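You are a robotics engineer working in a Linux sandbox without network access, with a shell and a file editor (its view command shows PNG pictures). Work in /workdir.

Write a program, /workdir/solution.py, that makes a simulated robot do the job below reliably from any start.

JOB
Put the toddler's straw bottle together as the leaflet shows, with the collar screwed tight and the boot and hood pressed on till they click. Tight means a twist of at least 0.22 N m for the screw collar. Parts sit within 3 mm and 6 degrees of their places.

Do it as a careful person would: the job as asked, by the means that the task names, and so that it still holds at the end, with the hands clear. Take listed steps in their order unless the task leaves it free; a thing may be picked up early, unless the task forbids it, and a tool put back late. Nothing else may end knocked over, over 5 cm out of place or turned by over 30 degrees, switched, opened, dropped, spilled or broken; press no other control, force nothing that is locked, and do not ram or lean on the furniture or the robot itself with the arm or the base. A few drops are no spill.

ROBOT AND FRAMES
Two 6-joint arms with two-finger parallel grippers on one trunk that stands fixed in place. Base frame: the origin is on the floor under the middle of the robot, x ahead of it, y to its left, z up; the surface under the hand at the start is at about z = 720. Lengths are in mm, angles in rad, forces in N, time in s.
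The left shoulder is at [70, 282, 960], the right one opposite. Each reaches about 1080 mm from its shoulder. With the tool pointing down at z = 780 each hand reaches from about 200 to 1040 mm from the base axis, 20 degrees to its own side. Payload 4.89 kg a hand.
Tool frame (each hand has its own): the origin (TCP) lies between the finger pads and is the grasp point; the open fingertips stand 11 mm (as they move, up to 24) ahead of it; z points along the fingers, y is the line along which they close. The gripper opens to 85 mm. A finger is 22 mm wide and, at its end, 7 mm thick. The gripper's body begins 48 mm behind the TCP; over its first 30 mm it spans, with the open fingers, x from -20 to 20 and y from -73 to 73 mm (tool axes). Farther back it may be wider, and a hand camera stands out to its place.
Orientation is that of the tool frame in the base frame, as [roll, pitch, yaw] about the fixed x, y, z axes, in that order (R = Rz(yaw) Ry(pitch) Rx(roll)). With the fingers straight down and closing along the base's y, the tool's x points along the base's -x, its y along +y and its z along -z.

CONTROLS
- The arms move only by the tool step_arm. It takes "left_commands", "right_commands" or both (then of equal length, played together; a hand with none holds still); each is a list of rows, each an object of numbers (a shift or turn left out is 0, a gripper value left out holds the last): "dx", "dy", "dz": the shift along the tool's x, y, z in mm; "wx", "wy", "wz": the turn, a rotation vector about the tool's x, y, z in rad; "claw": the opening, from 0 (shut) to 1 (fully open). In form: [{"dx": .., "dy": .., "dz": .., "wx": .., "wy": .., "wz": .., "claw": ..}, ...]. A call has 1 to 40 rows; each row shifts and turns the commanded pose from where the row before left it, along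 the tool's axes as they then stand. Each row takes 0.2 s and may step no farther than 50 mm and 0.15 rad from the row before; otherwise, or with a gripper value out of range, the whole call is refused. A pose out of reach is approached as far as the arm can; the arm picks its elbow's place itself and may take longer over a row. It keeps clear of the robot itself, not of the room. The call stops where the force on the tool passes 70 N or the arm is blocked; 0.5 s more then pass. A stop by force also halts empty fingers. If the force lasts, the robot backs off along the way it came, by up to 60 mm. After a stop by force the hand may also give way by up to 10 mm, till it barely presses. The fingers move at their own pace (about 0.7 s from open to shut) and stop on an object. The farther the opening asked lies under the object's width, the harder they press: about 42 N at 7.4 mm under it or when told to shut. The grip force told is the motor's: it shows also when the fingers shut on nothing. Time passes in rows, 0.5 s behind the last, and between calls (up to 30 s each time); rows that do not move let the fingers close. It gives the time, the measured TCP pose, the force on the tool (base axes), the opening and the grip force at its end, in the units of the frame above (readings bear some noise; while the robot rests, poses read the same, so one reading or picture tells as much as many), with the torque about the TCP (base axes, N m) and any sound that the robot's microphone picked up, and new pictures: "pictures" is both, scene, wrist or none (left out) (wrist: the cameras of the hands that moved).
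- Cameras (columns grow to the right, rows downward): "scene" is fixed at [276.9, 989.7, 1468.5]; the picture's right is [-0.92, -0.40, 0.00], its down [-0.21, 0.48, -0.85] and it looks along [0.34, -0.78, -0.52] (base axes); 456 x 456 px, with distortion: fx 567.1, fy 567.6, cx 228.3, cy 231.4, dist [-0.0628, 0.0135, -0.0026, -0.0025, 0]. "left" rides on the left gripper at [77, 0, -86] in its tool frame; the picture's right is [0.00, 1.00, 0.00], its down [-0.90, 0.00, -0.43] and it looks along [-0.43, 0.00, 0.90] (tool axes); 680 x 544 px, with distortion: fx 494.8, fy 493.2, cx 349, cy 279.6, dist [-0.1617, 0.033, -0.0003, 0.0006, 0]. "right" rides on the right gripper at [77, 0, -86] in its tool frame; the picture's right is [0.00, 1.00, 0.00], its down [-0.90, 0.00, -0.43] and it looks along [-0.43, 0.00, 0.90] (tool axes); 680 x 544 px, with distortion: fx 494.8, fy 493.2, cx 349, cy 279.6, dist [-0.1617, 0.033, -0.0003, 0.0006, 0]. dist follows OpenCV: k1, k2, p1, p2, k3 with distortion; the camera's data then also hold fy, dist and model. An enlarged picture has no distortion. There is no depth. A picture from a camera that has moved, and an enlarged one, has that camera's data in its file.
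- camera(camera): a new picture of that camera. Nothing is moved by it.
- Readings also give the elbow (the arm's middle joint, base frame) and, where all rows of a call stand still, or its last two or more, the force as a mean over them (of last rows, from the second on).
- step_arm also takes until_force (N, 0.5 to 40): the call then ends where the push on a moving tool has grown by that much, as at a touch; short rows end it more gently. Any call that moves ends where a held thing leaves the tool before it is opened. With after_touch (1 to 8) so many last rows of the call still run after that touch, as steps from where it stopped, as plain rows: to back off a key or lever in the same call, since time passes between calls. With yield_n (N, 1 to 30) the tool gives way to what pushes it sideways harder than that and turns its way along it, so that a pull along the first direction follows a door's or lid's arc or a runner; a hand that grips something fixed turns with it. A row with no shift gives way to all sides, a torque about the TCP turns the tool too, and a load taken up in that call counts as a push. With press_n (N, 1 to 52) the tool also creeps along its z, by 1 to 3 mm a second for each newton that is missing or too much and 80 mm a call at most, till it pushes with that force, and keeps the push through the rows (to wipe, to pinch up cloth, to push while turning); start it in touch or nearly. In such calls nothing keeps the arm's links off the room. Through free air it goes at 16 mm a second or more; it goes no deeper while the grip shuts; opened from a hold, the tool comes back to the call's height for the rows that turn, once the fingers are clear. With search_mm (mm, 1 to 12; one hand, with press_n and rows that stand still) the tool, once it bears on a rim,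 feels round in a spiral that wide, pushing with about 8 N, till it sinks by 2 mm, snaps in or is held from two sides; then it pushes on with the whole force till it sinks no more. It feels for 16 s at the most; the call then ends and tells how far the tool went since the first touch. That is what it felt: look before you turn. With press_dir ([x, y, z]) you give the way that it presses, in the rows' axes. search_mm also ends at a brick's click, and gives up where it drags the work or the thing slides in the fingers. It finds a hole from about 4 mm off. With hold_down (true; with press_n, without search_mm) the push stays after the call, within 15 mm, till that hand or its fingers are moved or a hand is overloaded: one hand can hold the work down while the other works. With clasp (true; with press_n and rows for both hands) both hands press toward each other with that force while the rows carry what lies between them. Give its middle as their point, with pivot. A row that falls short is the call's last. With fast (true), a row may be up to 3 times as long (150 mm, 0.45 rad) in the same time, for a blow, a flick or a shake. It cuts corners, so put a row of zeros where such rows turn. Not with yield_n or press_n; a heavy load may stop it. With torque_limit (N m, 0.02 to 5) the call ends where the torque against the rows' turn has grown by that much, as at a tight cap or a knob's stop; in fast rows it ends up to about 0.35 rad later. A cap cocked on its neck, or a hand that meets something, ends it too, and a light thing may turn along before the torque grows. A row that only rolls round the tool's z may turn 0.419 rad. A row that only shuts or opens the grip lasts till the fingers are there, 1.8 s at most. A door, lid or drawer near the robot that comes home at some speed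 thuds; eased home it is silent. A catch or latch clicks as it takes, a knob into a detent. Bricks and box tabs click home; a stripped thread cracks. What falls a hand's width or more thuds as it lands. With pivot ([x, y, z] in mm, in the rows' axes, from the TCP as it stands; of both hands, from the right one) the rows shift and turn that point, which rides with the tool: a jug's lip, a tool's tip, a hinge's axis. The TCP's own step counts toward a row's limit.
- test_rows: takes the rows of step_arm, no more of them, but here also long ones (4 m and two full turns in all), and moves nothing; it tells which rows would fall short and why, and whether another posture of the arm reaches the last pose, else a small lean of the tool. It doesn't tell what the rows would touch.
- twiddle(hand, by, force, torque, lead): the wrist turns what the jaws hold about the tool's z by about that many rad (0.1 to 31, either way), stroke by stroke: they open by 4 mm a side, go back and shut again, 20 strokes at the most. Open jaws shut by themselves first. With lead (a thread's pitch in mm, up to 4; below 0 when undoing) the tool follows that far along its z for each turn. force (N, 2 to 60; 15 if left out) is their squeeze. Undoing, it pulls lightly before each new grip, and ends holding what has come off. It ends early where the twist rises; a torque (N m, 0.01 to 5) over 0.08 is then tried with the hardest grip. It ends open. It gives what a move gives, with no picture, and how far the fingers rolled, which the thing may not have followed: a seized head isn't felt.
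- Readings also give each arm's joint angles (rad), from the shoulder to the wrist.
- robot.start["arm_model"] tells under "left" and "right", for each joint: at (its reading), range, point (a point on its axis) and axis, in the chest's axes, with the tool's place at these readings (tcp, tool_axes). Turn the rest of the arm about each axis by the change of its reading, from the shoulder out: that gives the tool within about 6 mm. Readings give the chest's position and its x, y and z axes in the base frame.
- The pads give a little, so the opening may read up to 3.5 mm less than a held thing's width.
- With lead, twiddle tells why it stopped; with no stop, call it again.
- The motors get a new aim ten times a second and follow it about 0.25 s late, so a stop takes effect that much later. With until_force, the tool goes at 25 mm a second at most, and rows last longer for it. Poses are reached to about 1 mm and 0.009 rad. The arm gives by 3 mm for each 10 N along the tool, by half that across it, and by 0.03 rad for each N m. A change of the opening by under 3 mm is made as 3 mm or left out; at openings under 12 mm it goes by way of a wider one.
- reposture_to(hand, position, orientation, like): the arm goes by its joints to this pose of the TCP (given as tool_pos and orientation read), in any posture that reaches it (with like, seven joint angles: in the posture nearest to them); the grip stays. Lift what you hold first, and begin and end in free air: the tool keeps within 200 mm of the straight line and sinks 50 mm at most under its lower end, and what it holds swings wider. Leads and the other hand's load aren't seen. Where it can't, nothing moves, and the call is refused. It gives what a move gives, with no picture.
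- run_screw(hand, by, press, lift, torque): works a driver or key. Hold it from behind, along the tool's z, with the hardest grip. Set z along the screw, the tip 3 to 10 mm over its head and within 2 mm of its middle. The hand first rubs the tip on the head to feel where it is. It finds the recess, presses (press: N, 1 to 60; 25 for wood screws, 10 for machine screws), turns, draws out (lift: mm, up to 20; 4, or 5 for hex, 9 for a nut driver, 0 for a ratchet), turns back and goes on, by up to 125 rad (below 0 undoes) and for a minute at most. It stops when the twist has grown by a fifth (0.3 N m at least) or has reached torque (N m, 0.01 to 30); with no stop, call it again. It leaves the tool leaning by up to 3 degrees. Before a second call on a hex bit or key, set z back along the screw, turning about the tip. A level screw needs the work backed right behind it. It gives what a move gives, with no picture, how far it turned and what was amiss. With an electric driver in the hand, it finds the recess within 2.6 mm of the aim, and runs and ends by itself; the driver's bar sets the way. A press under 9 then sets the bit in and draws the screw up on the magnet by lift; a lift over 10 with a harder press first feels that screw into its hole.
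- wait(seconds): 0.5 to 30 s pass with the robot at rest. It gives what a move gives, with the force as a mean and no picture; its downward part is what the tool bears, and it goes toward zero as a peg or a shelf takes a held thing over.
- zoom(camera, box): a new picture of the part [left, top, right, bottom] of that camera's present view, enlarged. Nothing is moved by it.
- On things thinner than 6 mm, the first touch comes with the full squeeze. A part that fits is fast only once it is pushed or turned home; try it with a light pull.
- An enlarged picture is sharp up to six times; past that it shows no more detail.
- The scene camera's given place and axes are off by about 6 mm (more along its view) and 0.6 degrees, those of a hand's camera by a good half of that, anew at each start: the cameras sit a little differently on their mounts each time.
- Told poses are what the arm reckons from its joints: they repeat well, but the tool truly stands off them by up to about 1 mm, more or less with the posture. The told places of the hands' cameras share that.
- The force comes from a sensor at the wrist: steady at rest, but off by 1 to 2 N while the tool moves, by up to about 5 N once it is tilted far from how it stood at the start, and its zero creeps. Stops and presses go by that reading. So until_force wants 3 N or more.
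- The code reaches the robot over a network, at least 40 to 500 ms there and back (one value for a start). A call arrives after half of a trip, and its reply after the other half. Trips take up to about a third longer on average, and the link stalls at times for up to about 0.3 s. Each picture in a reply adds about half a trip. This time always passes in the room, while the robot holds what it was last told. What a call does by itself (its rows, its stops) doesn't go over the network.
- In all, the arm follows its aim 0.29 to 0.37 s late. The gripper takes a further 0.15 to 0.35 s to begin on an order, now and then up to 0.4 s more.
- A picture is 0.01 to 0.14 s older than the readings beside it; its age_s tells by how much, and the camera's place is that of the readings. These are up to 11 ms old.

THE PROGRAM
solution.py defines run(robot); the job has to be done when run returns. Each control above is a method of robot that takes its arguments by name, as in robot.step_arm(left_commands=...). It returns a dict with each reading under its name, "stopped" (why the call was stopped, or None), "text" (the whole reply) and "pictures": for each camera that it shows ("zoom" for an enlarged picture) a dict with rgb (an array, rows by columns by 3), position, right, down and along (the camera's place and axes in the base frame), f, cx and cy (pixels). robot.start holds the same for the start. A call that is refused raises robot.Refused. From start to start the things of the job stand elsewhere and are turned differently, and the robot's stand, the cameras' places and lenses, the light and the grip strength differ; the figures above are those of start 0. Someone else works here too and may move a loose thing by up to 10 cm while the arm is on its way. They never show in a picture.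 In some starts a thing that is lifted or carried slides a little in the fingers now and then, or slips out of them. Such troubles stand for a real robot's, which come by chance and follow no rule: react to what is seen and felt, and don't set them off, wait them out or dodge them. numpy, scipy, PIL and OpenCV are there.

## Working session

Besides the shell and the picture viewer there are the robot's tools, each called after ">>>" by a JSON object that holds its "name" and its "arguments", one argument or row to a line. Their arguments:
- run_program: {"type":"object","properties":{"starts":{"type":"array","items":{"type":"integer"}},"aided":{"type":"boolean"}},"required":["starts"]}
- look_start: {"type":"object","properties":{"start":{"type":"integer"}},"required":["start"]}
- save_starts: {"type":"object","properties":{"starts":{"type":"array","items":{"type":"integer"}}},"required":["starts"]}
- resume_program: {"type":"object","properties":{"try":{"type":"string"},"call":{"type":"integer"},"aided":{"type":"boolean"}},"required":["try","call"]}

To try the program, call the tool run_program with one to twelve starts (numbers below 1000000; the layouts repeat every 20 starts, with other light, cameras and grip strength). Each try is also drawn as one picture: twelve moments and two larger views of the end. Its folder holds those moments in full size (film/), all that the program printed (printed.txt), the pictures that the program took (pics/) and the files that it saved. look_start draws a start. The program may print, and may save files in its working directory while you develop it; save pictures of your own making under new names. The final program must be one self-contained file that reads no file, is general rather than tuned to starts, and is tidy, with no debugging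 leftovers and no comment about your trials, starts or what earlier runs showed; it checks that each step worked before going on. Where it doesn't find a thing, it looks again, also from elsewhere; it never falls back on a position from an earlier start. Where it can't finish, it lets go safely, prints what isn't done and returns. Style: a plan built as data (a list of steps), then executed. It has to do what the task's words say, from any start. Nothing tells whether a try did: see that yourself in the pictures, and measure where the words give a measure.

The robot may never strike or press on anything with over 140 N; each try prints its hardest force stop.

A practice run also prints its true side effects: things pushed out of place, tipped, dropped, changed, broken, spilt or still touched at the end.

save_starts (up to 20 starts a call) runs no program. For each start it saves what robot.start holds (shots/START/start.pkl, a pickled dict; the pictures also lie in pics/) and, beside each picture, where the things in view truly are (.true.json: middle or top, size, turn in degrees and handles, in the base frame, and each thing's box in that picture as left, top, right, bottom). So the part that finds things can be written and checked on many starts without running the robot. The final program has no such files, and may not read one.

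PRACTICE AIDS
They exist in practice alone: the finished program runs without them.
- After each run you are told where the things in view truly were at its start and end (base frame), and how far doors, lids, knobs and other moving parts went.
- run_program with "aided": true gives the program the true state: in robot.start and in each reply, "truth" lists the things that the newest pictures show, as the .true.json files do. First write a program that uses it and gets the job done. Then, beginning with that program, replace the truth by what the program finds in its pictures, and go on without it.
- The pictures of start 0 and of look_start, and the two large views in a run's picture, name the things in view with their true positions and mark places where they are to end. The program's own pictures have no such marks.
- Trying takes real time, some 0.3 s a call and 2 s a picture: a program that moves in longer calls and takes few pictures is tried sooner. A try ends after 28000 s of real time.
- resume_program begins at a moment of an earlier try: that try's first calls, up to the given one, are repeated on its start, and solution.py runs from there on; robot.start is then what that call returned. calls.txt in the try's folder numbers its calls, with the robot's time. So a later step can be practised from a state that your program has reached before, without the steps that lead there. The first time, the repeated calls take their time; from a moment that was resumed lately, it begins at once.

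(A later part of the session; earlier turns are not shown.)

```bash
cd /workdir; ls; cat build.sh; wc -l src/*.py; cat src/e_job.py
```

```text
build.sh
dev
lg.sh
mkresume.py
mont.py
pics
runs
shots
solution.py
src
start0
#!/bin/bash
cd /workdir
cat src/[a-f]_*.py > solution.py
for x in "$@"; do cat dev/$x.py >> solution.py; done
python -m pyflakes solution.py 2>/dev/null | head; python -c "import ast;ast.parse(open('solution.py').read())"
   85 src/a_geometry.py
  146 src/b_parts.py
  243 src/c_pictures.py
  249 src/d_hands.py
  522 src/e_job.py
   48 src/f_plan.py
 1293 total
# ---------------------------------------------------------------- the job

TABLE = 720.0
PARKING = {"left": (430.0, 380.0, 1060.0), "right": (430.0, -380.0, 1060.0)}
LOOSE_PARTS = {"left": ("bottle", "handles", "ring"), "right": ("disc", "straw", "spout", "collar", "hood")}
LOOKOUTS = {"left": (770.0, 220.0), "right": (780.0, -160.0)}
FURTHER_LOOKOUTS = ((680, 30), (800, 30), (560, 180), (560, -180), (720, 400), (720, -380), (430, 0))
GAUGING_VIEWS = ((380, 0, 0), (290, 1.3, 0), (220, 0, 0), (290, -1.3, 0), (290, 0, -0.35), (260, 0, 0.45))
HANDLES_BEARING = math.radians(84)  # give or take 0.42, this lets the left hand hold the bottle under the handles
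YAWS = (0.0, 0.5, -0.5, 1.0, -1.0, 1.5, -1.5)
RING_YAWS = (-1.57, 1.57, -1.0, 1.0, 0.0)
UPRIGHT = (0.003, 0.003)
PLAY = 2.2  # how far off its height a part may seem and still count as in its place
PITCH, STROKE, TIGHT = 4.0, 3.0, 0.36
ATTEMPTS = 6
WIGGLE = [{"dx": 0.9 * math.cos(k * math.pi / 4), "dy": 0.9 * math.sin(k * math.pi / 4)}
          for k in (*range(8), *range(4, 12))]


class Job:
    """What is known of the table, and the skills that the plan is made of."""

    def __init__(self, robot):
        self.hands = {side: Hand(robot, side) for side in PARKING}
        self.loose = {}
        self.layers = (("boot", 0.0),)
        self.stack = None
        self.bearing = HANDLES_BEARING
        self.attempt = 0

    # ---- getting about

    def obstacles(self, skip=None):
        """Upright cylinders (x, y, radius, top) round everything known to stand on the table."""
        things = [(name, pose) for name, pose in self.loose.items() if name != skip]
        if self.stack is not None and skip != "stack":
            things += [(name, self.stack.raised(z)) for name, z in self.layers]
        return np.array([(*pose.at(alone(name).height * s)[:2], max(alone(name).radius, PARTS[name].hang[1]),
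                          max(pose.foot[2] + alone(name).radius * math.sin(pose.tilt), pose.at(alone(name).height)[2]))
                         for name, pose in things for s in (0, 0.5, 1)] + [(0, 0, 0, TABLE)])

    def clearance(self, place, axes, opening, skip=None):
        balls, things = hand_balls(opening), self.obstacles(skip)
        centres = place + balls[:, :3] @ axes.T
        beside = np.linalg.norm(centres[:, None, :2] - things[:, :2], axis=-1) - things[:, 2]
        above = centres[:, 2:] - things[:, 3]
        return (np.hypot(beside.clip(0), above.clip(0)) - balls[:, 3:]).min()

    def travel(self, hand, place, axes):
        """Go to a pose: up, across above everything on the table, and down."""
        if not hand.reaches(place, axes):
            raise Retry(f"the {hand.side} hand does not reach its place")
        below = 40.0
        if hand.load:
            below = max(below, hand.load.pose.foot[2] + PARTS[hand.load.name].hang[0] + 5)
        legs = [(place, axes)]
        if np.linalg.norm((place - hand.aim)[:2]) > 12 or np.linalg.norm(turn_vector(hand.axes.T @ axes)) > 0.1:
            level = max(self.obstacles()[:, 3].max(), TABLE + 150) + below + 20
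            corners = ((hand.aim, hand.axes), (place, axes))
            legs = [hand.drawn_in(np.r_[p[:2], level], a) for p, a in corners if p[2] < level - 1] + legs
        for leg in legs:
            if hand.move(*leg):
                raise Retry(f"the {hand.side} hand was stopped on its way")
        if np.linalg.norm(hand.aim - place) > 10:
            raise Retry(f"the {hand.side} hand fell short of its place")

    def park(self, hand):
        if np.linalg.norm(hand.aim - PARKING[hand.side]) > 5:
            self.travel(hand, np.array(PARKING[hand.side]), fingers_down())

    def use(self, side):
        """The hand of a side, with the other one out of its way."""
        for hand in self.hands.values():
            if hand.side != side:
                self.park(hand)
        return self.hands[side]

    def viewpoint(self, hand, point, distance, yaw=0.0, lean=0.0):
        """A tool pose that points the camera at a point, as nearly as asked as there is room and reach for."""
        for tip in np.arange(0.0, 0.9, 0.05):
            swing = turn(tip * np.cross(UP, hand.homeward(point)))
            for farther in range(0, 200, 15):
                place, axes = (swing @ a for a in eye_pose(distance + farther, yaw, lean))
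                if self.clearance(point + place, axes, hand.opening) > 15:
                    break
            if hand.reaches(point + place, axes):
                break
        return point + place, axes

    def look_at(self, hand, point, distance, yaw=0.0, lean=0.0):
        self.travel(hand, *self.viewpoint(hand, point, distance, yaw, lean))

    # ---- finding things

    def spot(self, hand, view, shape, rests):
        """A shape's pose if a wide picture shows it and an enlarged one bears that out."""
        for rest in rests:
            for guess in sightings(view, shape, TABLE + rest, hand.hidden(view))[:3]:
                found = hand.measure(shape, guess.pose, [6, 6, 2, 0.03, 0.03], 5.0)
                if found.sure:
                    return found.pose
        return None

    def search(self, hand, shape, rests, near=None):
        """Look for a shape from one lookout after another, first where it was last seen."""
        points = [LOOKOUTS[hand.side], *LOOKOUTS.values(), *FURTHER_LOOKOUTS]
        views = ([(near.foot[:2], 0.0)] if near else []) + [(p, 0.0) for p in dict.fromkeys(points)]
        for point, yaw in views + [(p, 0.9) for p in LOOKOUTS.values()]:
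            self.look_at(hand, np.r_[point, TABLE], 450, yaw, -0.3)
            pose = self.spot(hand, hand.wide(), shape, rests)
            if pose is not None:
                return pose
        raise Stuck(f"the {shape.layers[-1][0]} is nowhere to be seen")

    def find_stack(self, hand):
        foot = self.search(hand, shape_of(self.layers), PARTS["boot"].rests, self.stack).foot
        self.stack = Pose([foot[0], foot[1], np.clip(foot[2], TABLE, TABLE + max(PARTS["boot"].rests))])

    def survey(self, step):
        """Note where the parts on a hand's side stand."""
        hand = self.use(step.side)
        self.look_at(hand, np.r_[LOOKOUTS[step.side], TABLE], 450, 0.0, -0.3)
        view = hand.wide()
        for name in LOOSE_PARTS[step.side]:
            pose = self.spot(hand, view, standing(name), PARTS[name].rests[:1])
            if pose is not None:
                self.loose[name] = pose

    def gauge_camera(self, step):
        """Measure how a hand's camera sits on its mount, with the boot as the target."""
        hand = self.use(step.side)
        self.find_stack(hand)
        shape, views = alone("boot"), []
        middle = self.stack.at(shape.height / 2)
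        for distance, yaw, lean in GAUGING_VIEWS:
            self.look_at(hand, middle, distance, yaw, lean)
            views.append(hand.zoom(middle, shape.radius + 16))
        mount, pose, misfit = solve_mount(shape, self.stack, views)
        if misfit > 3 + self.attempt:
            raise Retry("the pictures of the boot do not agree")
        hand.mount, self.stack = mount, pose

    def locate(self, hand, name):
        """Bring the hand over a loose part and measure its pose from there."""
        shape = standing(name)
        hand.claw(2 * shape.radius + 20)
        for _ in range(3):
            if name not in self.loose:
                self.loose[name] = self.search(hand, shape, PARTS[name].rests)
            pose = self.loose[name]
            self.look_at(hand, pose.at(shape.height), 180)
            found = hand.measure(shape, pose, [8, 8, 2, 0.02, 0.02], 10.0)
            if found.holds and not found.sure:
                found = hand.measure(shape, found.pose, [3, 3, 3, 0.2, 0.2])
            if found.sure:
                self.loose[name] = found.pose if found.pose.tilt > 0.04 else found.pose.righted(shape.height)
                return self.loose[name]
            self.loose[name] = self.search(hand, shape, PARTS[name].rests, self.loose.pop(name))
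        raise Retry(f"the {name} cannot be measured")

    def measure_stack(self, hand, shown):
        """Look at the stack from above and measure the pose of some of its parts."""
        shape = shape_of(self.layers, shown)
        hand.claw(72)
        for _ in range(2):
            self.travel(hand, self.stack.at(shape.height + 70), fingers_down())
            found = hand.measure(shape, self.stack, [4, 4, 3, 0.02, 0.02], 6.0, depth=45)
            if found.holds:
                return found.pose
            self.find_stack(hand)
        raise Retry("the stack cannot be measured")

    # ---- taking a part and fitting it

    def grip(self, hand, name, pose, yaws, skip):
        """Shut the fingers on a standing part, at the first of some yaws that has room."""
        tip, width, squeeze = PARTS[name].grip
        by_wall = name == "ring"
        opening = width + (9.5 if by_wall else 12.0)
        grips = []
        for yaw in yaws:
            for lean in (0.0, 0.15, 0.3):
                axes = pose.frame @ fingers_down(yaw, lean)
                place = pose.at(tip + 11 * math.sin(lean)) + axes @ [0, 22.0 * by_wall, -tip_reach(width)]
                if hand.reaches(place + 60 * UP, axes):
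                    grips.append((min(self.clearance(place, axes, opening, skip), 20.0) - lean, yaw, place, axes))
                    break
        if not grips:
            raise Retry(f"the {name} is out of reach")
        grips.sort(key=lambda grip: -grip[0])
        grips = [grip for grip in grips if grip[0] > min(grips[0][0], 10.0) - 1]
        _, yaw, place, axes = grips[self.attempt // 2 % len(grips)]
        hand.claw(opening)
        self.travel(hand, place + (alone(name).height - tip + 27) * pose.axis, axes)
        if hand.move(place + 4 * by_wall * pose.axis, step=8, until_force=5):
            raise Retry(f"the fingers met something on their way to the {name}")
        held = self.reach_under(hand, place, pose) if by_wall else pose
        hand.claw(width - squeeze)
        if abs(hand.opening - width) > 3.2:
            raise Retry(f"the fingers did not shut on the {name}")
        hand.load = Load(name, held.seen_from(*hand.measured()), pose, hand.opening, yaw)

    def reach_under(self, hand, place, ring):
        """Draw a ring outward till the finger inside it is off its rail and can go deeper. Returns its new pose."""
        hand.move(place - 2.5 * ring.axis, step=1, until_force=3)
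        level, outward = hand.measured()[0], 8.0 * hand.axes[:, 1]
        if abs(hand.yaw) < 1.4 or ring.tilt > 0.04:  # the rails are too short to draw it along them
            return ring
        hand.settle(level + 1.2 * UP)
        hand.move(hand.aim + outward, step=4)
        hand.move(level + outward - 2.7 * UP, step=1, until_force=3)
        return Pose(ring.foot + outward, ring.axis)

    def take(self, hand, name):
        """Find a loose part, grip it and lift it off its tray."""
        pose = self.locate(hand, name)
        if name == "handles":
            bearing = nearest_turn(handles_bearing(hand.zoom(pose.foot, 50), pose), self.bearing, math.pi)
            self.grip(hand, name, pose, (bearing, bearing - math.pi), name)
            hand.load.yaw += self.bearing - bearing
        else:
            self.grip(hand, name, pose, RING_YAWS if name == "ring" else YAWS, name)
        hand.lift(6, step=2)
        hand.lift(max(45.0, PARTS[name].hang[0] + 10), step=15)

    def put_back(self, hand):
        """Set the load down where it was taken from."""
        place, axes = hand.carrying(hand.load.origin)
        self.travel(hand, place + 60 * UP, axes)
        hand.move(place + (hand.lead + 6) * UP, step=6, until_force=3.5)
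        hand.move(place + (hand.lead - 4) * UP, step=1, until_force=3.5)
        hand.let_go()

    def sight(self, hand, step):
        """Carry the load next to the stack's top and measure where each of the two is."""
        name, guide = hand.load.name, shape_of(self.layers, (step.guide,))
        for _ in range(3):
            place, axes = hand.carrying(self.stack.raised(step.entry + max(50.0, PARTS[name].hang[0] + 15)))
            self.travel(hand, *hand.drawn_in(place - 25 * axes[:, 0], axes))
            if not hand.measure_load(10.0, 0.5).holds:
                raise Retry(f"the {name} does not show in the fingers")
            found = hand.measure(guide, self.stack, [5, 5, 1, *UPRIGHT], 6.0, depth=35)
            if found.holds:
                self.stack = found.pose.righted(step.entry)
                return
            self.find_stack(hand)
        raise Retry("the top of the stack cannot be measured")

    def line_up(self, hand, step):
        """Bring the load just over its way in. Returns where the tool would be with the load at the stack's foot."""
        place, axes = hand.carrying(self.stack.raised(step.entry))
        hand.move(np.r_[place[:2], hand.aim[2]], axes)
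        for _ in range(3):
            if hand.move(*hand.carrying(self.stack.raised(step.entry + hand.lead + 10)), step=10, until_force=4):
                return None
            held = hand.measure_load()
            found = hand.measure(shape_of(self.layers, (step.guide,)), self.stack, [1, 1, 0.1, 0.001, 0.001], depth=35)
            if not (held.holds and found.holds):
                return None
            height = step.entry + hand.lead + 2
            error = found.pose.at(height) - held.pose.foot
            if held.pose.tilt < 0.03 and np.linalg.norm(error[:2]) < 3:
                floor = hand.measured()[0] + error - height * UP
                hand.move(hand.aim + error, step=4, until_force=4)
                return floor
        return None

    def insert(self, hand, step):
        """Lower the load into its place on the stack till it bears there."""
        part = PARTS[step.part]
        for _ in range(4):
            self.sight(hand, step)
            floor = self.line_up(hand, step)
            if floor is not None:
                rest = step.entry + hand.lead if step.dropped_in else part.seat + part.proud
                depth = step.entry + hand.lead - rest
                touched = hand.lift(-depth - 7, step=2 if depth < 50 else 4, until_force=3.5)
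                for rows in ([{"dz": 0.0}] * 12, WIGGLE) if step.push else ():
                    if touched and PLAY < hand.measured()[0][2] - floor[2] - rest < depth + 1:
                        hand.play(rows, press_n=step.push)
                if touched and -4 < hand.measured()[0][2] - floor[2] - rest < PLAY:
                    if step.dropped_in:
                        self.poise(hand, floor)
                    return
            hand.lift(6, step=3)
        raise Retry(f"the {step.part} does not go into its place")

    def poise(self, hand, floor):
        """Ready a ring for its drop: the finger off the rim, and a little outward, as it swings in when let go."""
        outward = min(0.35 * hand.lead, 1.0) * hand.axes[:, 1]
        hand.settle(np.r_[floor[:2], hand.measured()[0][2] + 1.6] + outward)

    def check_drop(self, hand, step):
        """Look at a ring that was let drop round the neck, and free it if it hangs askew."""
        shape, neck, stack = alone(step.part), shape_of(self.layers), self.stack
        hand.claw(2 * shape.radius + 10)
        self.look_at(hand, stack.at(neck.height), 175, hand.yaw, -0.25)
        view = hand.zoom(stack.at(neck.height - 7), shape.radius + 12)
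        guesses = [stack.raised(PARTS[step.part].seat)]
        guesses += [Pose(stack.at(neck.height - drop), [tilt * math.cos(a), tilt * math.sin(a), 1])
                    for drop, tilt in ((0, 0.1), (7, 0.3), (7, 0.47), (13, 0.2)) for a in np.arange(12) * math.pi / 6]
        seated, *askew = [fit(view, shape, guess, [2, 2, 3, 0.1, 0.1], 3.0,
                              lambda P, eye: neck.hides(stack.local(P), stack.local(eye))) for guess in guesses]
        found = max(askew, key=lambda found: found.score)
        if found.sure and found.score > seated.score + 0.1 and found.pose.foot[2] > guesses[0].foot[2] + 4:
            self.unhook(hand, shape, found.pose)
            raise Retry(f"the {step.part} hung on the neck")

    def unhook(self, hand, shape, ring):
        """Pinch a ring along its slope, roll it level about its high side and let it drop again."""
        slope, rise = math.atan2(ring.axis[1], ring.axis[0]), shape.radius * math.sin(ring.tilt)
        axes = turn(turn_vector(ring.frame) / 2) @ fingers_down(nearest_turn(slope + math.pi / 2, 0.0, math.pi))
        offset = (3 + rise / 2 - tip_reach(2 * shape.radius)) * axes[:, 2]
        self.travel(hand, ring.foot + offset - 35 * axes[:, 2], axes)
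        if not hand.move(ring.foot + offset, step=6, until_force=4):
            hand.claw(2 * shape.radius - 3.5)
            level = self.stack.at(ring.foot[2] + rise - self.stack.foot[2])
            hand.move(level + ring.frame.T @ offset, ring.frame.T @ axes, step=2)
        hand.let_go()

    def sits_right(self, hand, step):
        """Look at a part that was let go on the stack: is it level and as far down as it should be?"""
        name = step.part
        height, seat = alone(name).height, PARTS[name].seat + PARTS[name].proud
        if step.dropped_in:
            self.check_drop(hand, step)
        hand.claw(72)
        self.look_at(hand, self.stack.at(max(shape_of(self.layers).height, seat + height)), 175, hand.yaw)
        view = hand.zoom([self.stack.at(max(seat, seat + height - 35)), self.stack.at(seat + height + 15)],
                         alone(name).radius + 9)
        best = Fit(self.stack)
        for z in seat + np.array([0, 6, 12, 18]):
            shape = shape_of(self.layers + ((name, z),), (name,))
            found = fit(view, shape, self.stack, [3, 3, 3, 0.04, 0.04], 5.0, hand.hidden(view))
            pose = found.pose.raised(z)
            error = pose.at(height) - self.stack.at(seat + height)
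            if found.score > 0.7 and abs(error[2]) < PLAY and pose.tilt < 0.08:
                self.stack = Pose(self.stack.foot + error * [1, 1, 0])
                return True
            if found.sure and found.score > best.score and not step.dropped_in:
                best, self.loose[name] = found, pose
        return False

    def add(self, step):
        """Take a part, bring it into its place, let it go there and count it to the stack."""
        hand, name = self.use(step.side), step.part
        lost_there = self.attempt > 0 and np.linalg.norm((hand.aim - self.stack.foot)[:2]) < 60
        if not (lost_there and self.sits_right(hand, step)):
            self.take(hand, name)
            self.insert(hand, step)
            hand.let_go(7.5 if step.dropped_in else 12.0)
            if not self.sits_right(hand, step):
                raise Retry(f"the {name} does not sit right")
        self.loose.pop(name, None)
        self.layers += ((name, PARTS[name].seat + PARTS[name].proud),)

    def count_home(self, name):
        self.layers = self.layers[:-1] + ((name, PARTS[name].seat),)

    def press_on(self, step):
        """Press the top part down with the fingertips, harder and harder till it clicks."""
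        hand, opening = self.use(step.side), PARTS[step.part].press
        top = self.measure_stack(hand, (step.part,)).at(shape_of(self.layers).height) + tip_reach(opening) * UP
        hand.claw(opening)
        hand.move(top + 8 * UP, fingers_down())
        hand.sounds = ""
        if not hand.move(top - 6 * UP, step=2, until_force=4):
            raise Retry(f"the fingers missed the {step.part}")
        for force in (15, 25, 35, 42, 48, 52):
            hand.play([{"dz": 0.0}] * 8, press_n=force)
            if "snap" in hand.sounds:
                hand.lift(30, step=6)
                return self.count_home(step.part)
        raise Retry(f"the {step.part} did not click")

    # ---- holding the bottle and screwing its collar down

    def read_print(self, hand):
        """Work out from the bottle's print which way the handles are to point."""
        bottle = self.stack.raised(PARTS["bottle"].seat)
        self.look_at(hand, bottle.at(65), 330, 0.0, 0.5)
        bearing = print_bearing(hand.zoom(bottle.at(65), 35), bottle)
        self.bearing = HANDLES_BEARING if bearing is None else nearest_turn(bearing, HANDLES_BEARING, math.pi / 2)

    def way_into_reach(self):
        """The shortest shift of the stack to a free place over which both hands have reach to spare."""
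        def suits(shift, spare):
            point = self.stack.at(315) + shift
            return all(hand.reaches(point - spare * hand.homeward(point), fingers_down())
                       for hand in self.hands.values())

        if suits(np.zeros(3), 12):
            return np.zeros(3)
        others = self.obstacles(skip="stack")
        shifts = np.mgrid[-250:100:5, -200:200:5, 0:1].reshape(3, -1).T
        room = (np.linalg.norm((self.stack.foot + shifts)[:, None, :2] - others[:, :2], axis=-1) - others[:, 2]).min(1)
        cost = np.linalg.norm(shifts, axis=1) + 10 * (90 - room).clip(0)
        return next((shift for shift in shifts[np.argsort(cost)] if suits(shift, 22)), np.zeros(3))

    def set_bottle_right(self, step):
        """Move and turn the bottle, if the hands could not work on it as it stands."""
        hand = self.use(step.side)
        for _ in range(3):
            self.stack = self.measure_stack(hand, ("bottle",)).righted(120)
            self.read_print(hand)
            shift, swing = self.way_into_reach(), HANDLES_BEARING - self.bearing
            if not shift.any() and abs(swing) < 0.42:
                return
            self.grip(hand, "bottle", self.stack.raised(PARTS["bottle"].seat), YAWS, "stack")
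            hand.load.origin = None
            hand.lift(18, step=6)
            start = hand.aim
            hand.move(start + shift, turn(swing * UP) @ hand.axes, step=12, until_force=5)
            self.stack = Pose(self.stack.foot + hand.aim - start)
            hand.lift(-30, step=2, until_force=3.5)
            hand.let_go()
        raise Retry("the bottle does not stand as the hands need it")

    def hold_bottle(self, step):
        """Grip the bottle from the side, with the fingers under its handles."""
        hand = self.use(step.side)
        self.measure_stack(hand, ("collar",))
        ring = self.stack.raised(PARTS["handles"].seat)
        self.bearing = nearest_turn(handles_bearing(hand.zoom(ring.foot, 50), ring), HANDLES_BEARING, math.pi)
        axes = fingers_down(self.bearing - math.pi / 2, math.radians(63))
        back = -70 * unit(axes[:, 2] * [1, 1, 0]) - 8 * axes[:, 2]
        hand.claw(63)
        self.travel(hand, self.stack.at(182) + back, axes)
        if hand.move(self.stack.at(82) + back, step=20, until_force=5):
            raise Retry("the holding hand met something on its way down")
        found = hand.measure(shape_of(self.layers, ("boot", "bottle")), self.stack, [1, 1, 0.5, 0.002, 0.002], 3.0)
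        if found.support < 0.45:
            raise Retry("the bottle does not show ahead of the holding hand")
        self.stack = found.pose.righted(82)
        hand.way_out = hand.aim
        if hand.move(self.stack.at(82) - 8 * axes[:, 2], step=10, until_force=4):
            raise Retry("the holding hand met something at the bottle")
        hand.claw(40)
        if abs(hand.opening - 54) > 3:
            raise Retry("the holding hand did not shut on the bottle")

    def let_bottle_go(self, step):
        self.withdraw(self.use(step.side))

    def screw_tight(self, step):
        """Turn the collar down stroke by stroke and tighten it by the twist that the wrist feels."""
        hand, part = self.hands[step.side], PARTS[step.part]
        tip, width, _ = part.grip
        shape, pose, height = shape_of(self.layers, (step.part,)), self.stack, self.layers[-1][1]
        for _ in range(10):
            hand.claw(width + 10)
            self.travel(hand, pose.at(height + tip + tip_reach(width) + 3), fingers_down(STROKE / 2))
            found = hand.measure(shape, pose, [2, 2, 3, 0.01, 0.01], 3.0)
            if not found.holds:
                raise Retry("the collar does not show between the fingers")
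            hand.move(found.pose.at(height + tip + tip_reach(width)))
            hand.play([{}] * 3)
            zero = hand.read("moment")[2]
            hand.claw(width - 22)
            stopped = hand.play([{"wz": STROKE / 24}] * 24, press_n=5, torque_limit=0.1)
            pose = found.pose.raised(-PITCH * (STROKE / 2 - hand.yaw) / (2 * math.pi))
            if stopped and pose.at(height)[2] - self.stack.at(part.seat)[2] > 3.0:
                print("The collar binds before it is down; turning it back.")
                hand.play([{"wz": -0.125, "dz": -PITCH * 0.125 / (2 * math.pi)}] * 16)
            elif stopped and self.tighten(hand, zero):
                hand.let_go()
                return self.count_home(step.part)
        raise Retry("the collar does not come tight")

    def tighten(self, hand, zero):
        """Turn on in small steps till the twist stays above what counts as tight."""
        twists = []
        for _ in range(25):
            hand.play([{"wz": 0.025}, {}, {}])
            twists.append(hand.read("moment")[2] - zero)
            if len(twists) > 1 and min(twists[-2:]) > TIGHT:
                return True
        return False

    # ---- ending a step, and the job

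    def check_bottle(self, step):
        """See that the finished bottle stands upright and as tall as it should."""
        pose = self.measure_stack(self.use(step.side), (step.part,))
        if pose.tilt > 0.08 or abs(pose.foot[2] - self.stack.foot[2]) > 3:
            raise Retry("the finished bottle does not look right")

    def withdraw(self, hand):
        """Take a hand out of the work: what it carries set down, back from the bottle's side, and up."""
        if hand.load and hand.load.origin:
            self.put_back(hand)
        elif hand.load:
            hand.lift(-30, step=2, until_force=3.5)
        if hand.read("gripper_force") > 3:
            hand.release(9.0)
        if hand.way_out is not None:
            hand.move(hand.way_out, step=15)
            hand.way_out = None
        hand.move(*hand.drawn_in(np.r_[hand.aim[:2], min(hand.aim[2] + 60, 1060)], hand.axes), step=15)

    def carry_out(self, step):
        """Do a step of the plan, again if an attempt goes wrong."""
        for attempt in range(ATTEMPTS):
            self.attempt = attempt
            try:
                if attempt:
                    self.withdraw(self.hands[step.side])
                return step.skill(self, step)
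            except Retry as trouble:
                print(f"Trouble with the step '{step.title}': {trouble}.")
        raise Stuck("too many attempts failed")

    def clear_away(self):
        """Let go of everything and take both hands clear of the work."""
        for hand in sorted(self.hands.values(), key=lambda hand: hand.way_out is not None):
            for _ in range(3):
                try:
                    self.withdraw(hand)
                    self.park(hand)
                    break
                except Retry as trouble:
                    print(f"Trouble in clearing away: {trouble}.")
```

```bash
cd /workdir; cat src/d_hands.py src/f_plan.py
```

```text
# ---------------------------------------------------------------- the hands

FULL_OPENING = 85.0
ARM_LENGTH, WRIST_OFFSET, WRIST_LINK, WRIST_TO_TOOL = 817.0, 134.0, 100.0, 242.0
ROW_KEYS = ("dx", "dy", "dz", "wx", "wy", "wz")


class Retry(Exception):
    """An attempt went wrong in a way that another one may mend."""


class Stuck(Exception):
    """The job cannot go on."""


def tip_reach(opening):
    """How far the fingertips stand ahead of the TCP at an opening."""
    return 11.0 + 0.93 * (math.sqrt(57.15 ** 2 - (opening / 2 - 5) ** 2) - 43.13)


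def hand_balls(opening):
    """Balls (x, y, z, radius) in the tool frame that cover the fingers, the gripper's body and its camera."""
    fingers = [(0, side * (opening / 2 + 3), z, 12) for side in (-1, 1) for z in (tip_reach(opening) - 10, -10, -30)]
    body = [(0, y, -68, 24) for y in (-52, -26, 0, 26, 52)]
    return np.array(fingers + body + [(0, 0, -125, 50), (42, 0, -100, 25), (80, 0, -98, 30)], float)


def fingers_hide(view, opening):
    """A test of which points the hand's own fingers hide from its camera."""
    tip = tip_reach(opening)

    def hidden(P, eye):
        P, eye = (P - view.tool) @ view.tool_axes, (eye - view.tool) @ view.tool_axes
        Q = P[:, None] + unit(eye - P)[:, None] * np.r_[0:60:1.5, 60:260:3.0][:, None]
        x, y, z = np.abs(Q[..., 0]), np.abs(Q[..., 1]) - opening / 2, Q[..., 2]
        pads = (x < 11.6) & (y < 7.6) & (z < tip)
        backs = (x < 8.2) & (y < 14) & (z < tip - 6)
        links = (x < 15) & (y < 19) & (z < tip - 35) | (x < 21) & (y < 60) & (z < tip - 44)
        return ((pads | backs | links) & (y > -0.6)).any(1)

    return hidden


@dataclass
class Load:
    """A part in the fingers."""

    name: str
    pose: Pose  # in the tool frame
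    origin: Pose  # where it was taken from
    opening: float
    yaw: float  # the tool's yaw for fitting it


class Hand:
    """One arm: keeps track of its commanded pose and its load, moves in straight lines and takes pictures."""

    def __init__(self, robot, side):
        self.robot, self.side = robot, side
        self.base = np.array(robot.start["chest position"], float) + robot.start["arm_model"][side]["point"][0]
        self.mount = np.zeros(9)
        self.lens = robot.camera(camera=side)["pictures"][side]
        self.reply = robot.start
        self.aim, self.axes = self.measured()
        self.load = None
        self.way_out = None
        self.sounds = ""

    def read(self, name):
        return self.reply[self.side + "_" + name]

    def measured(self):
        return np.array(self.read("tool_pos"), float), Rotation.from_euler("xyz", self.read("orientation")).as_matrix()

    @property
    def opening(self):
        return self.read("gripper_width")

    @property
    def yaw(self):
        return math.atan2(-self.axes[0, 1], self.axes[1, 1])

    @property
    def lead(self):
        """How far the fingertips stand beyond the foot of their load."""
        return max(0.0, tip_reach(self.opening) - self.load.pose.foot[2])

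    def reaches(self, place, axes):
        """Whether the arm reaches a pose with its elbow still a little bent."""
        wrist = place - WRIST_TO_TOOL * axes[:, 2] - self.base
        out = math.sqrt(max(wrist[0] ** 2 + wrist[1] ** 2 - WRIST_OFFSET ** 2, 1.0))
        bearing = math.atan2(wrist[1], wrist[0]) + math.copysign(math.atan2(WRIST_OFFSET, out), self.base[1])
        ahead = np.array([math.cos(bearing), math.sin(bearing), 0.0])
        link = WRIST_LINK * unit(np.cross(axes[:, 2], np.cross(UP, ahead)))
        return np.linalg.norm(out * ahead + wrist[2] * UP - link) < ARM_LENGTH - 10

    def homeward(self, point):
        """The level direction from a point to the arm's base."""
        return unit((self.base - point) * [1, 1, 0])

    def drawn_in(self, place, axes):
        """The nearest pose on the way to the arm's base that it reaches."""
        steps = (place + k * self.homeward(place) for k in range(0, 400, 5))
        return next((p for p in steps if self.reaches(p, axes)), place), axes

    def play(self, rows, **options):
        """Run rows and tell why they stopped, if they did."""
        self.reply = self.robot.step_arm(**{self.side + "_commands": rows}, **options)
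        self.sounds += str(self.reply.get("heard", ""))
        stopped = self.reply["stopped"]
        for row in rows:
            self.aim = self.aim + self.axes @ [row.get(k, 0.0) for k in ROW_KEYS[:3]]
            self.axes = self.axes @ turn([row.get(k, 0.0) for k in ROW_KEYS[3:]])
        place, axes = self.measured()
        if np.linalg.norm(place - self.aim) > 1.5:
            self.aim = place
        if np.linalg.norm(turn_vector(self.axes.T @ axes)) > 0.015:
            self.axes = axes
        if self.load and ("left the tool" in (stopped or "") or self.opening < self.load.opening - 3):
            name, self.load = self.load.name, None
            raise Retry(f"the {name} slipped out of the fingers")
        return stopped

    def move(self, place, axes=None, step=35.0, **options):
        """Go straight to a pose and tell why the hand stopped short, if it did."""
        swing = np.zeros(3) if axes is None else turn_vector(self.axes.T @ axes)
        shift = (np.array(place, float) - self.aim) @ self.axes
        count = max(1, math.ceil(np.linalg.norm(shift) / step), math.ceil(np.linalg.norm(swing) / 0.14))
        rows = [dict(zip(ROW_KEYS, map(float, np.r_[shift @ turn(swing * i / count), swing] / count)))
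                for i in range(count)]
        for first in range(0, count, 40):
            stopped = self.play(rows[first:first + 40], **options)
            if stopped:
                return stopped
        return None

    def settle(self, place):
        """Nudge the tool closer to a place than one move gets it, most of all along the line of its fingers' travel."""
        for tolerance in np.arange(0.35, 0.9, 0.05):
            error = place - self.measured()[0]
            if np.linalg.norm(error @ self.axes * [0.7, 1.0, 0.5]) < tolerance:
                return
            self.move(self.aim + 0.6 * error)

    def lift(self, by, step=35.0, **options):
        return self.move(self.aim + by * UP, None, step, **options)

    def claw(self, opening):
        self.play([{"claw": float(np.clip(opening / FULL_OPENING, 0, 1))}])

    def release(self, gap):
        self.load = None
        self.claw(self.opening + gap)

    def let_go(self, gap=12.0):
        self.release(gap)
        self.lift(45, step=15)

    def carrying(self, pose):
        """The tool pose that has the load at a pose."""
        axes = fingers_down(self.load.yaw)
        axes = align(axes @ self.load.pose.axis, pose.axis) @ axes
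        return pose.foot - axes @ self.load.pose.foot, axes

    def wide(self):
        return View(self.robot.camera(camera=self.side)["pictures"][self.side], self.mount)

    def zoom(self, points, margin):
        """An enlarged picture of some points and a margin (mm) round them."""
        axes = self.axes @ CAMERA_AXES
        frame = View(dict(self.lens, position=self.aim + self.axes @ CAMERA_PLACE, right=axes[:, 0], down=axes[:, 1],
                          along=axes[:, 2]), np.r_[self.mount[:6], 0, 0, 0])
        points = np.array(points, float).reshape(-1, 3)
        uv, pad = frame.project(points), margin * np.array([[frame.scale(p)] for p in points])
        low, high = (uv - pad).min(0), (uv + pad).max(0)
        half = frame.size * np.clip(((high - low) / frame.size).max(), 1 / 6, 0.98) / 2
        middle = np.clip((low + high) / 2, half, frame.size - half)
        box = [int(round(b)) for b in np.r_[middle - half, middle + half]]
        view = View(self.robot.zoom(camera=self.side, box=box)["pictures"]["zoom"], self.mount)
        view.reading = self.measured()[0]
        return view

    def hidden(self, view):
        """A test of which points the fingers and their load hide in a view."""
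        fingers = fingers_hide(view, self.opening)
        if self.load is None:
            return fingers
        shape, pose = alone(self.load.name), self.load.pose.carried(view.tool, view.tool_axes)
        return lambda P, eye: fingers(P, eye) | shape.hides(pose.local(P), pose.local(eye), 220)

    def measure(self, shape, pose, slack, search=0.0, depth=math.inf):
        """Zoom in on a shape, or on so much of its top, and lay it on the picture."""
        shown = np.vstack(list(shape.shown.values()))
        radius, top = shown.max(0)
        view = self.zoom([pose.at(max(shown[:, 1].min(), top - depth)), pose.at(top)], radius + 6 + search)
        return (fit if self.mount.any() else fit_at_any_depth)(view, shape, pose, slack, search, self.hidden(view))

    def measure_load(self, slid=3.0, swung=0.0):
        """Measure how the load sits in the fingers now, given how far it may have slid and swung about the pads."""
        shape, held = alone(self.load.name), self.load.pose
        expected = held.carried(self.aim, self.axes)
        view = self.zoom([expected.foot, expected.at(shape.height)], shape.radius + 6 + slid)
        pads = np.array([0, 0, tip_reach(self.opening) - 6])
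        pace = 3.0 / max(np.linalg.norm(held.foot - pads), 20.0)
        count, fits = min(int(swung / pace), 14), []
        for k in range(-count, count + 1):
            swing = turn([0, k * pace, 0])
            guess = Pose(pads + swing @ (held.foot - pads), swing @ held.axis).carried(view.tool, view.tool_axes)
            found = fit(view, shape, guess, [3, 3, 3, 0.06, 0.06], slid, fingers_hide(view, self.opening))
            fits.append((found.support + 0.3 * found.footing + 0.06 * (k == 0), found))
        found = max(fits, key=lambda entry: entry[0])[1]
        if found.holds:
            self.load.pose = found.pose.seen_from(view.tool, view.tool_axes)
        return found


def eye_pose(distance, yaw, lean):
    """The tool pose from which a hand's camera looks straight at the origin."""
    axes = fingers_down(yaw, lean)
    return -axes @ (CAMERA_PLACE + distance * CAMERA_AXES[:, 2]), axes


def solve_mount(shape, pose, views):
    """How a hand's camera sits, from several views of one upright part: the mount, the part's pose and the misfit."""
    bias = np.mean([v.told_eye - v.told_axes @ CAMERA_AXES.T @ CAMERA_PLACE - v.reading for v in views], axis=0)
    spread = np.array([4, 4, 8, 0.012, 0.012, 0.012, 30, 30, 3])
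    x = np.zeros(9)
    for method, search in ((fit_at_any_depth, 12.0), (fit, 0.0)):
        for view in views:
            view.set_mount(np.r_[x[:6], bias])
        fits = [method(view, shape, Pose(pose.foot + x[6:]), [10, 10, 5, 0.01, 0.01], search) for view in views]
        matches = [(view, P, view.project(f.pose.world(P)), normals, weight)
                   for f in fits if f.sure for view, P, _, normals, weight in [f.match]]
        if len(matches) < len(views) - 1:
            return np.zeros(9), pose, math.inf

        def misfit(x):
            errors = [x / spread]
            for match in matches:
                view, weight = match[0], match[4]
                view.set_mount(np.r_[x[:6], bias])
                errors.append(edge_misfit(match, Pose(pose.foot + x[6:]))
                              / (0.107 * view.scale(pose.foot) * np.linalg.norm(weight)))
            return np.concatenate(errors)

        result = least_squares(misfit, x, x_scale="jac")
        x = result.x
    return np.r_[x[:6], bias], Pose(pose.foot + x[6:]), np.linalg.norm(result.fun[9:]) / math.sqrt(len(matches))


# ---------------------------------------------------------------- the plan

@dataclass(frozen=True)
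class Step:
    title: str
    skill: object
    side: str
    part: str = ""
    guide: str = ""  # the part of the stack by which the hand aims
    entry: float = 0.0  # height over the boot's foot at which the part's foot meets the stack
    push: float = 0.0  # force that helps it over an edge that it catches on
    dropped_in: bool = False  # the fingers have no room to bring it all the way down


PLAN = (
    Step("gauge the right camera", Job.gauge_camera, "right"),
    Step("find the lid's parts", Job.survey, "right"),
    Step("gauge the left camera", Job.gauge_camera, "left"),
    Step("find the body's parts", Job.survey, "left"),
    Step("stand the bottle in the boot", Job.add, "left", "bottle", guide="boot", entry=26, push=8),
    Step("press the boot on till it clicks", Job.press_on, "left", "bottle"),
    Step("set the bottle right for both hands", Job.set_bottle_right, "left"),
    Step("put the handles on", Job.add, "left", "handles", guide="bottle", entry=135, push=8),
    Step("put the neck ring on", Job.add, "left", "ring", guide="bottle", entry=135, dropped_in=True),
    Step("put the disc in", Job.add, "right", "disc", guide="bottle", entry=135, push=8),
    Step("put the straw in", Job.add, "right", "straw", guide="disc", entry=148),
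    Step("put the spout on", Job.add, "right", "spout", guide="disc", entry=160, push=8),
    Step("put the collar on", Job.add, "right", "collar", guide="spout", entry=180, push=8),
    Step("hold the bottle", Job.hold_bottle, "left"),
    Step("screw the collar tight", Job.screw_tight, "right", "collar"),
    Step("let the bottle go", Job.let_bottle_go, "left"),
    Step("put the hood on", Job.add, "right", "hood", guide="collar", entry=180, push=8),
    Step("press the hood on till it clicks", Job.press_on, "right", "hood"),
    Step("check the finished bottle", Job.check_bottle, "right", "hood"),
)


def run(robot):
    job, todo = Job(robot), list(PLAN)
    try:
        while todo:
            job.carry_out(todo[0])
            todo.pop(0)
        print("The bottle is put together.")
    except (Stuck, robot.Refused) as trouble:
        print(f"Stopped: {trouble}. Not done: {'; '.join(step.title for step in todo)}.")
    job.clear_away()
```

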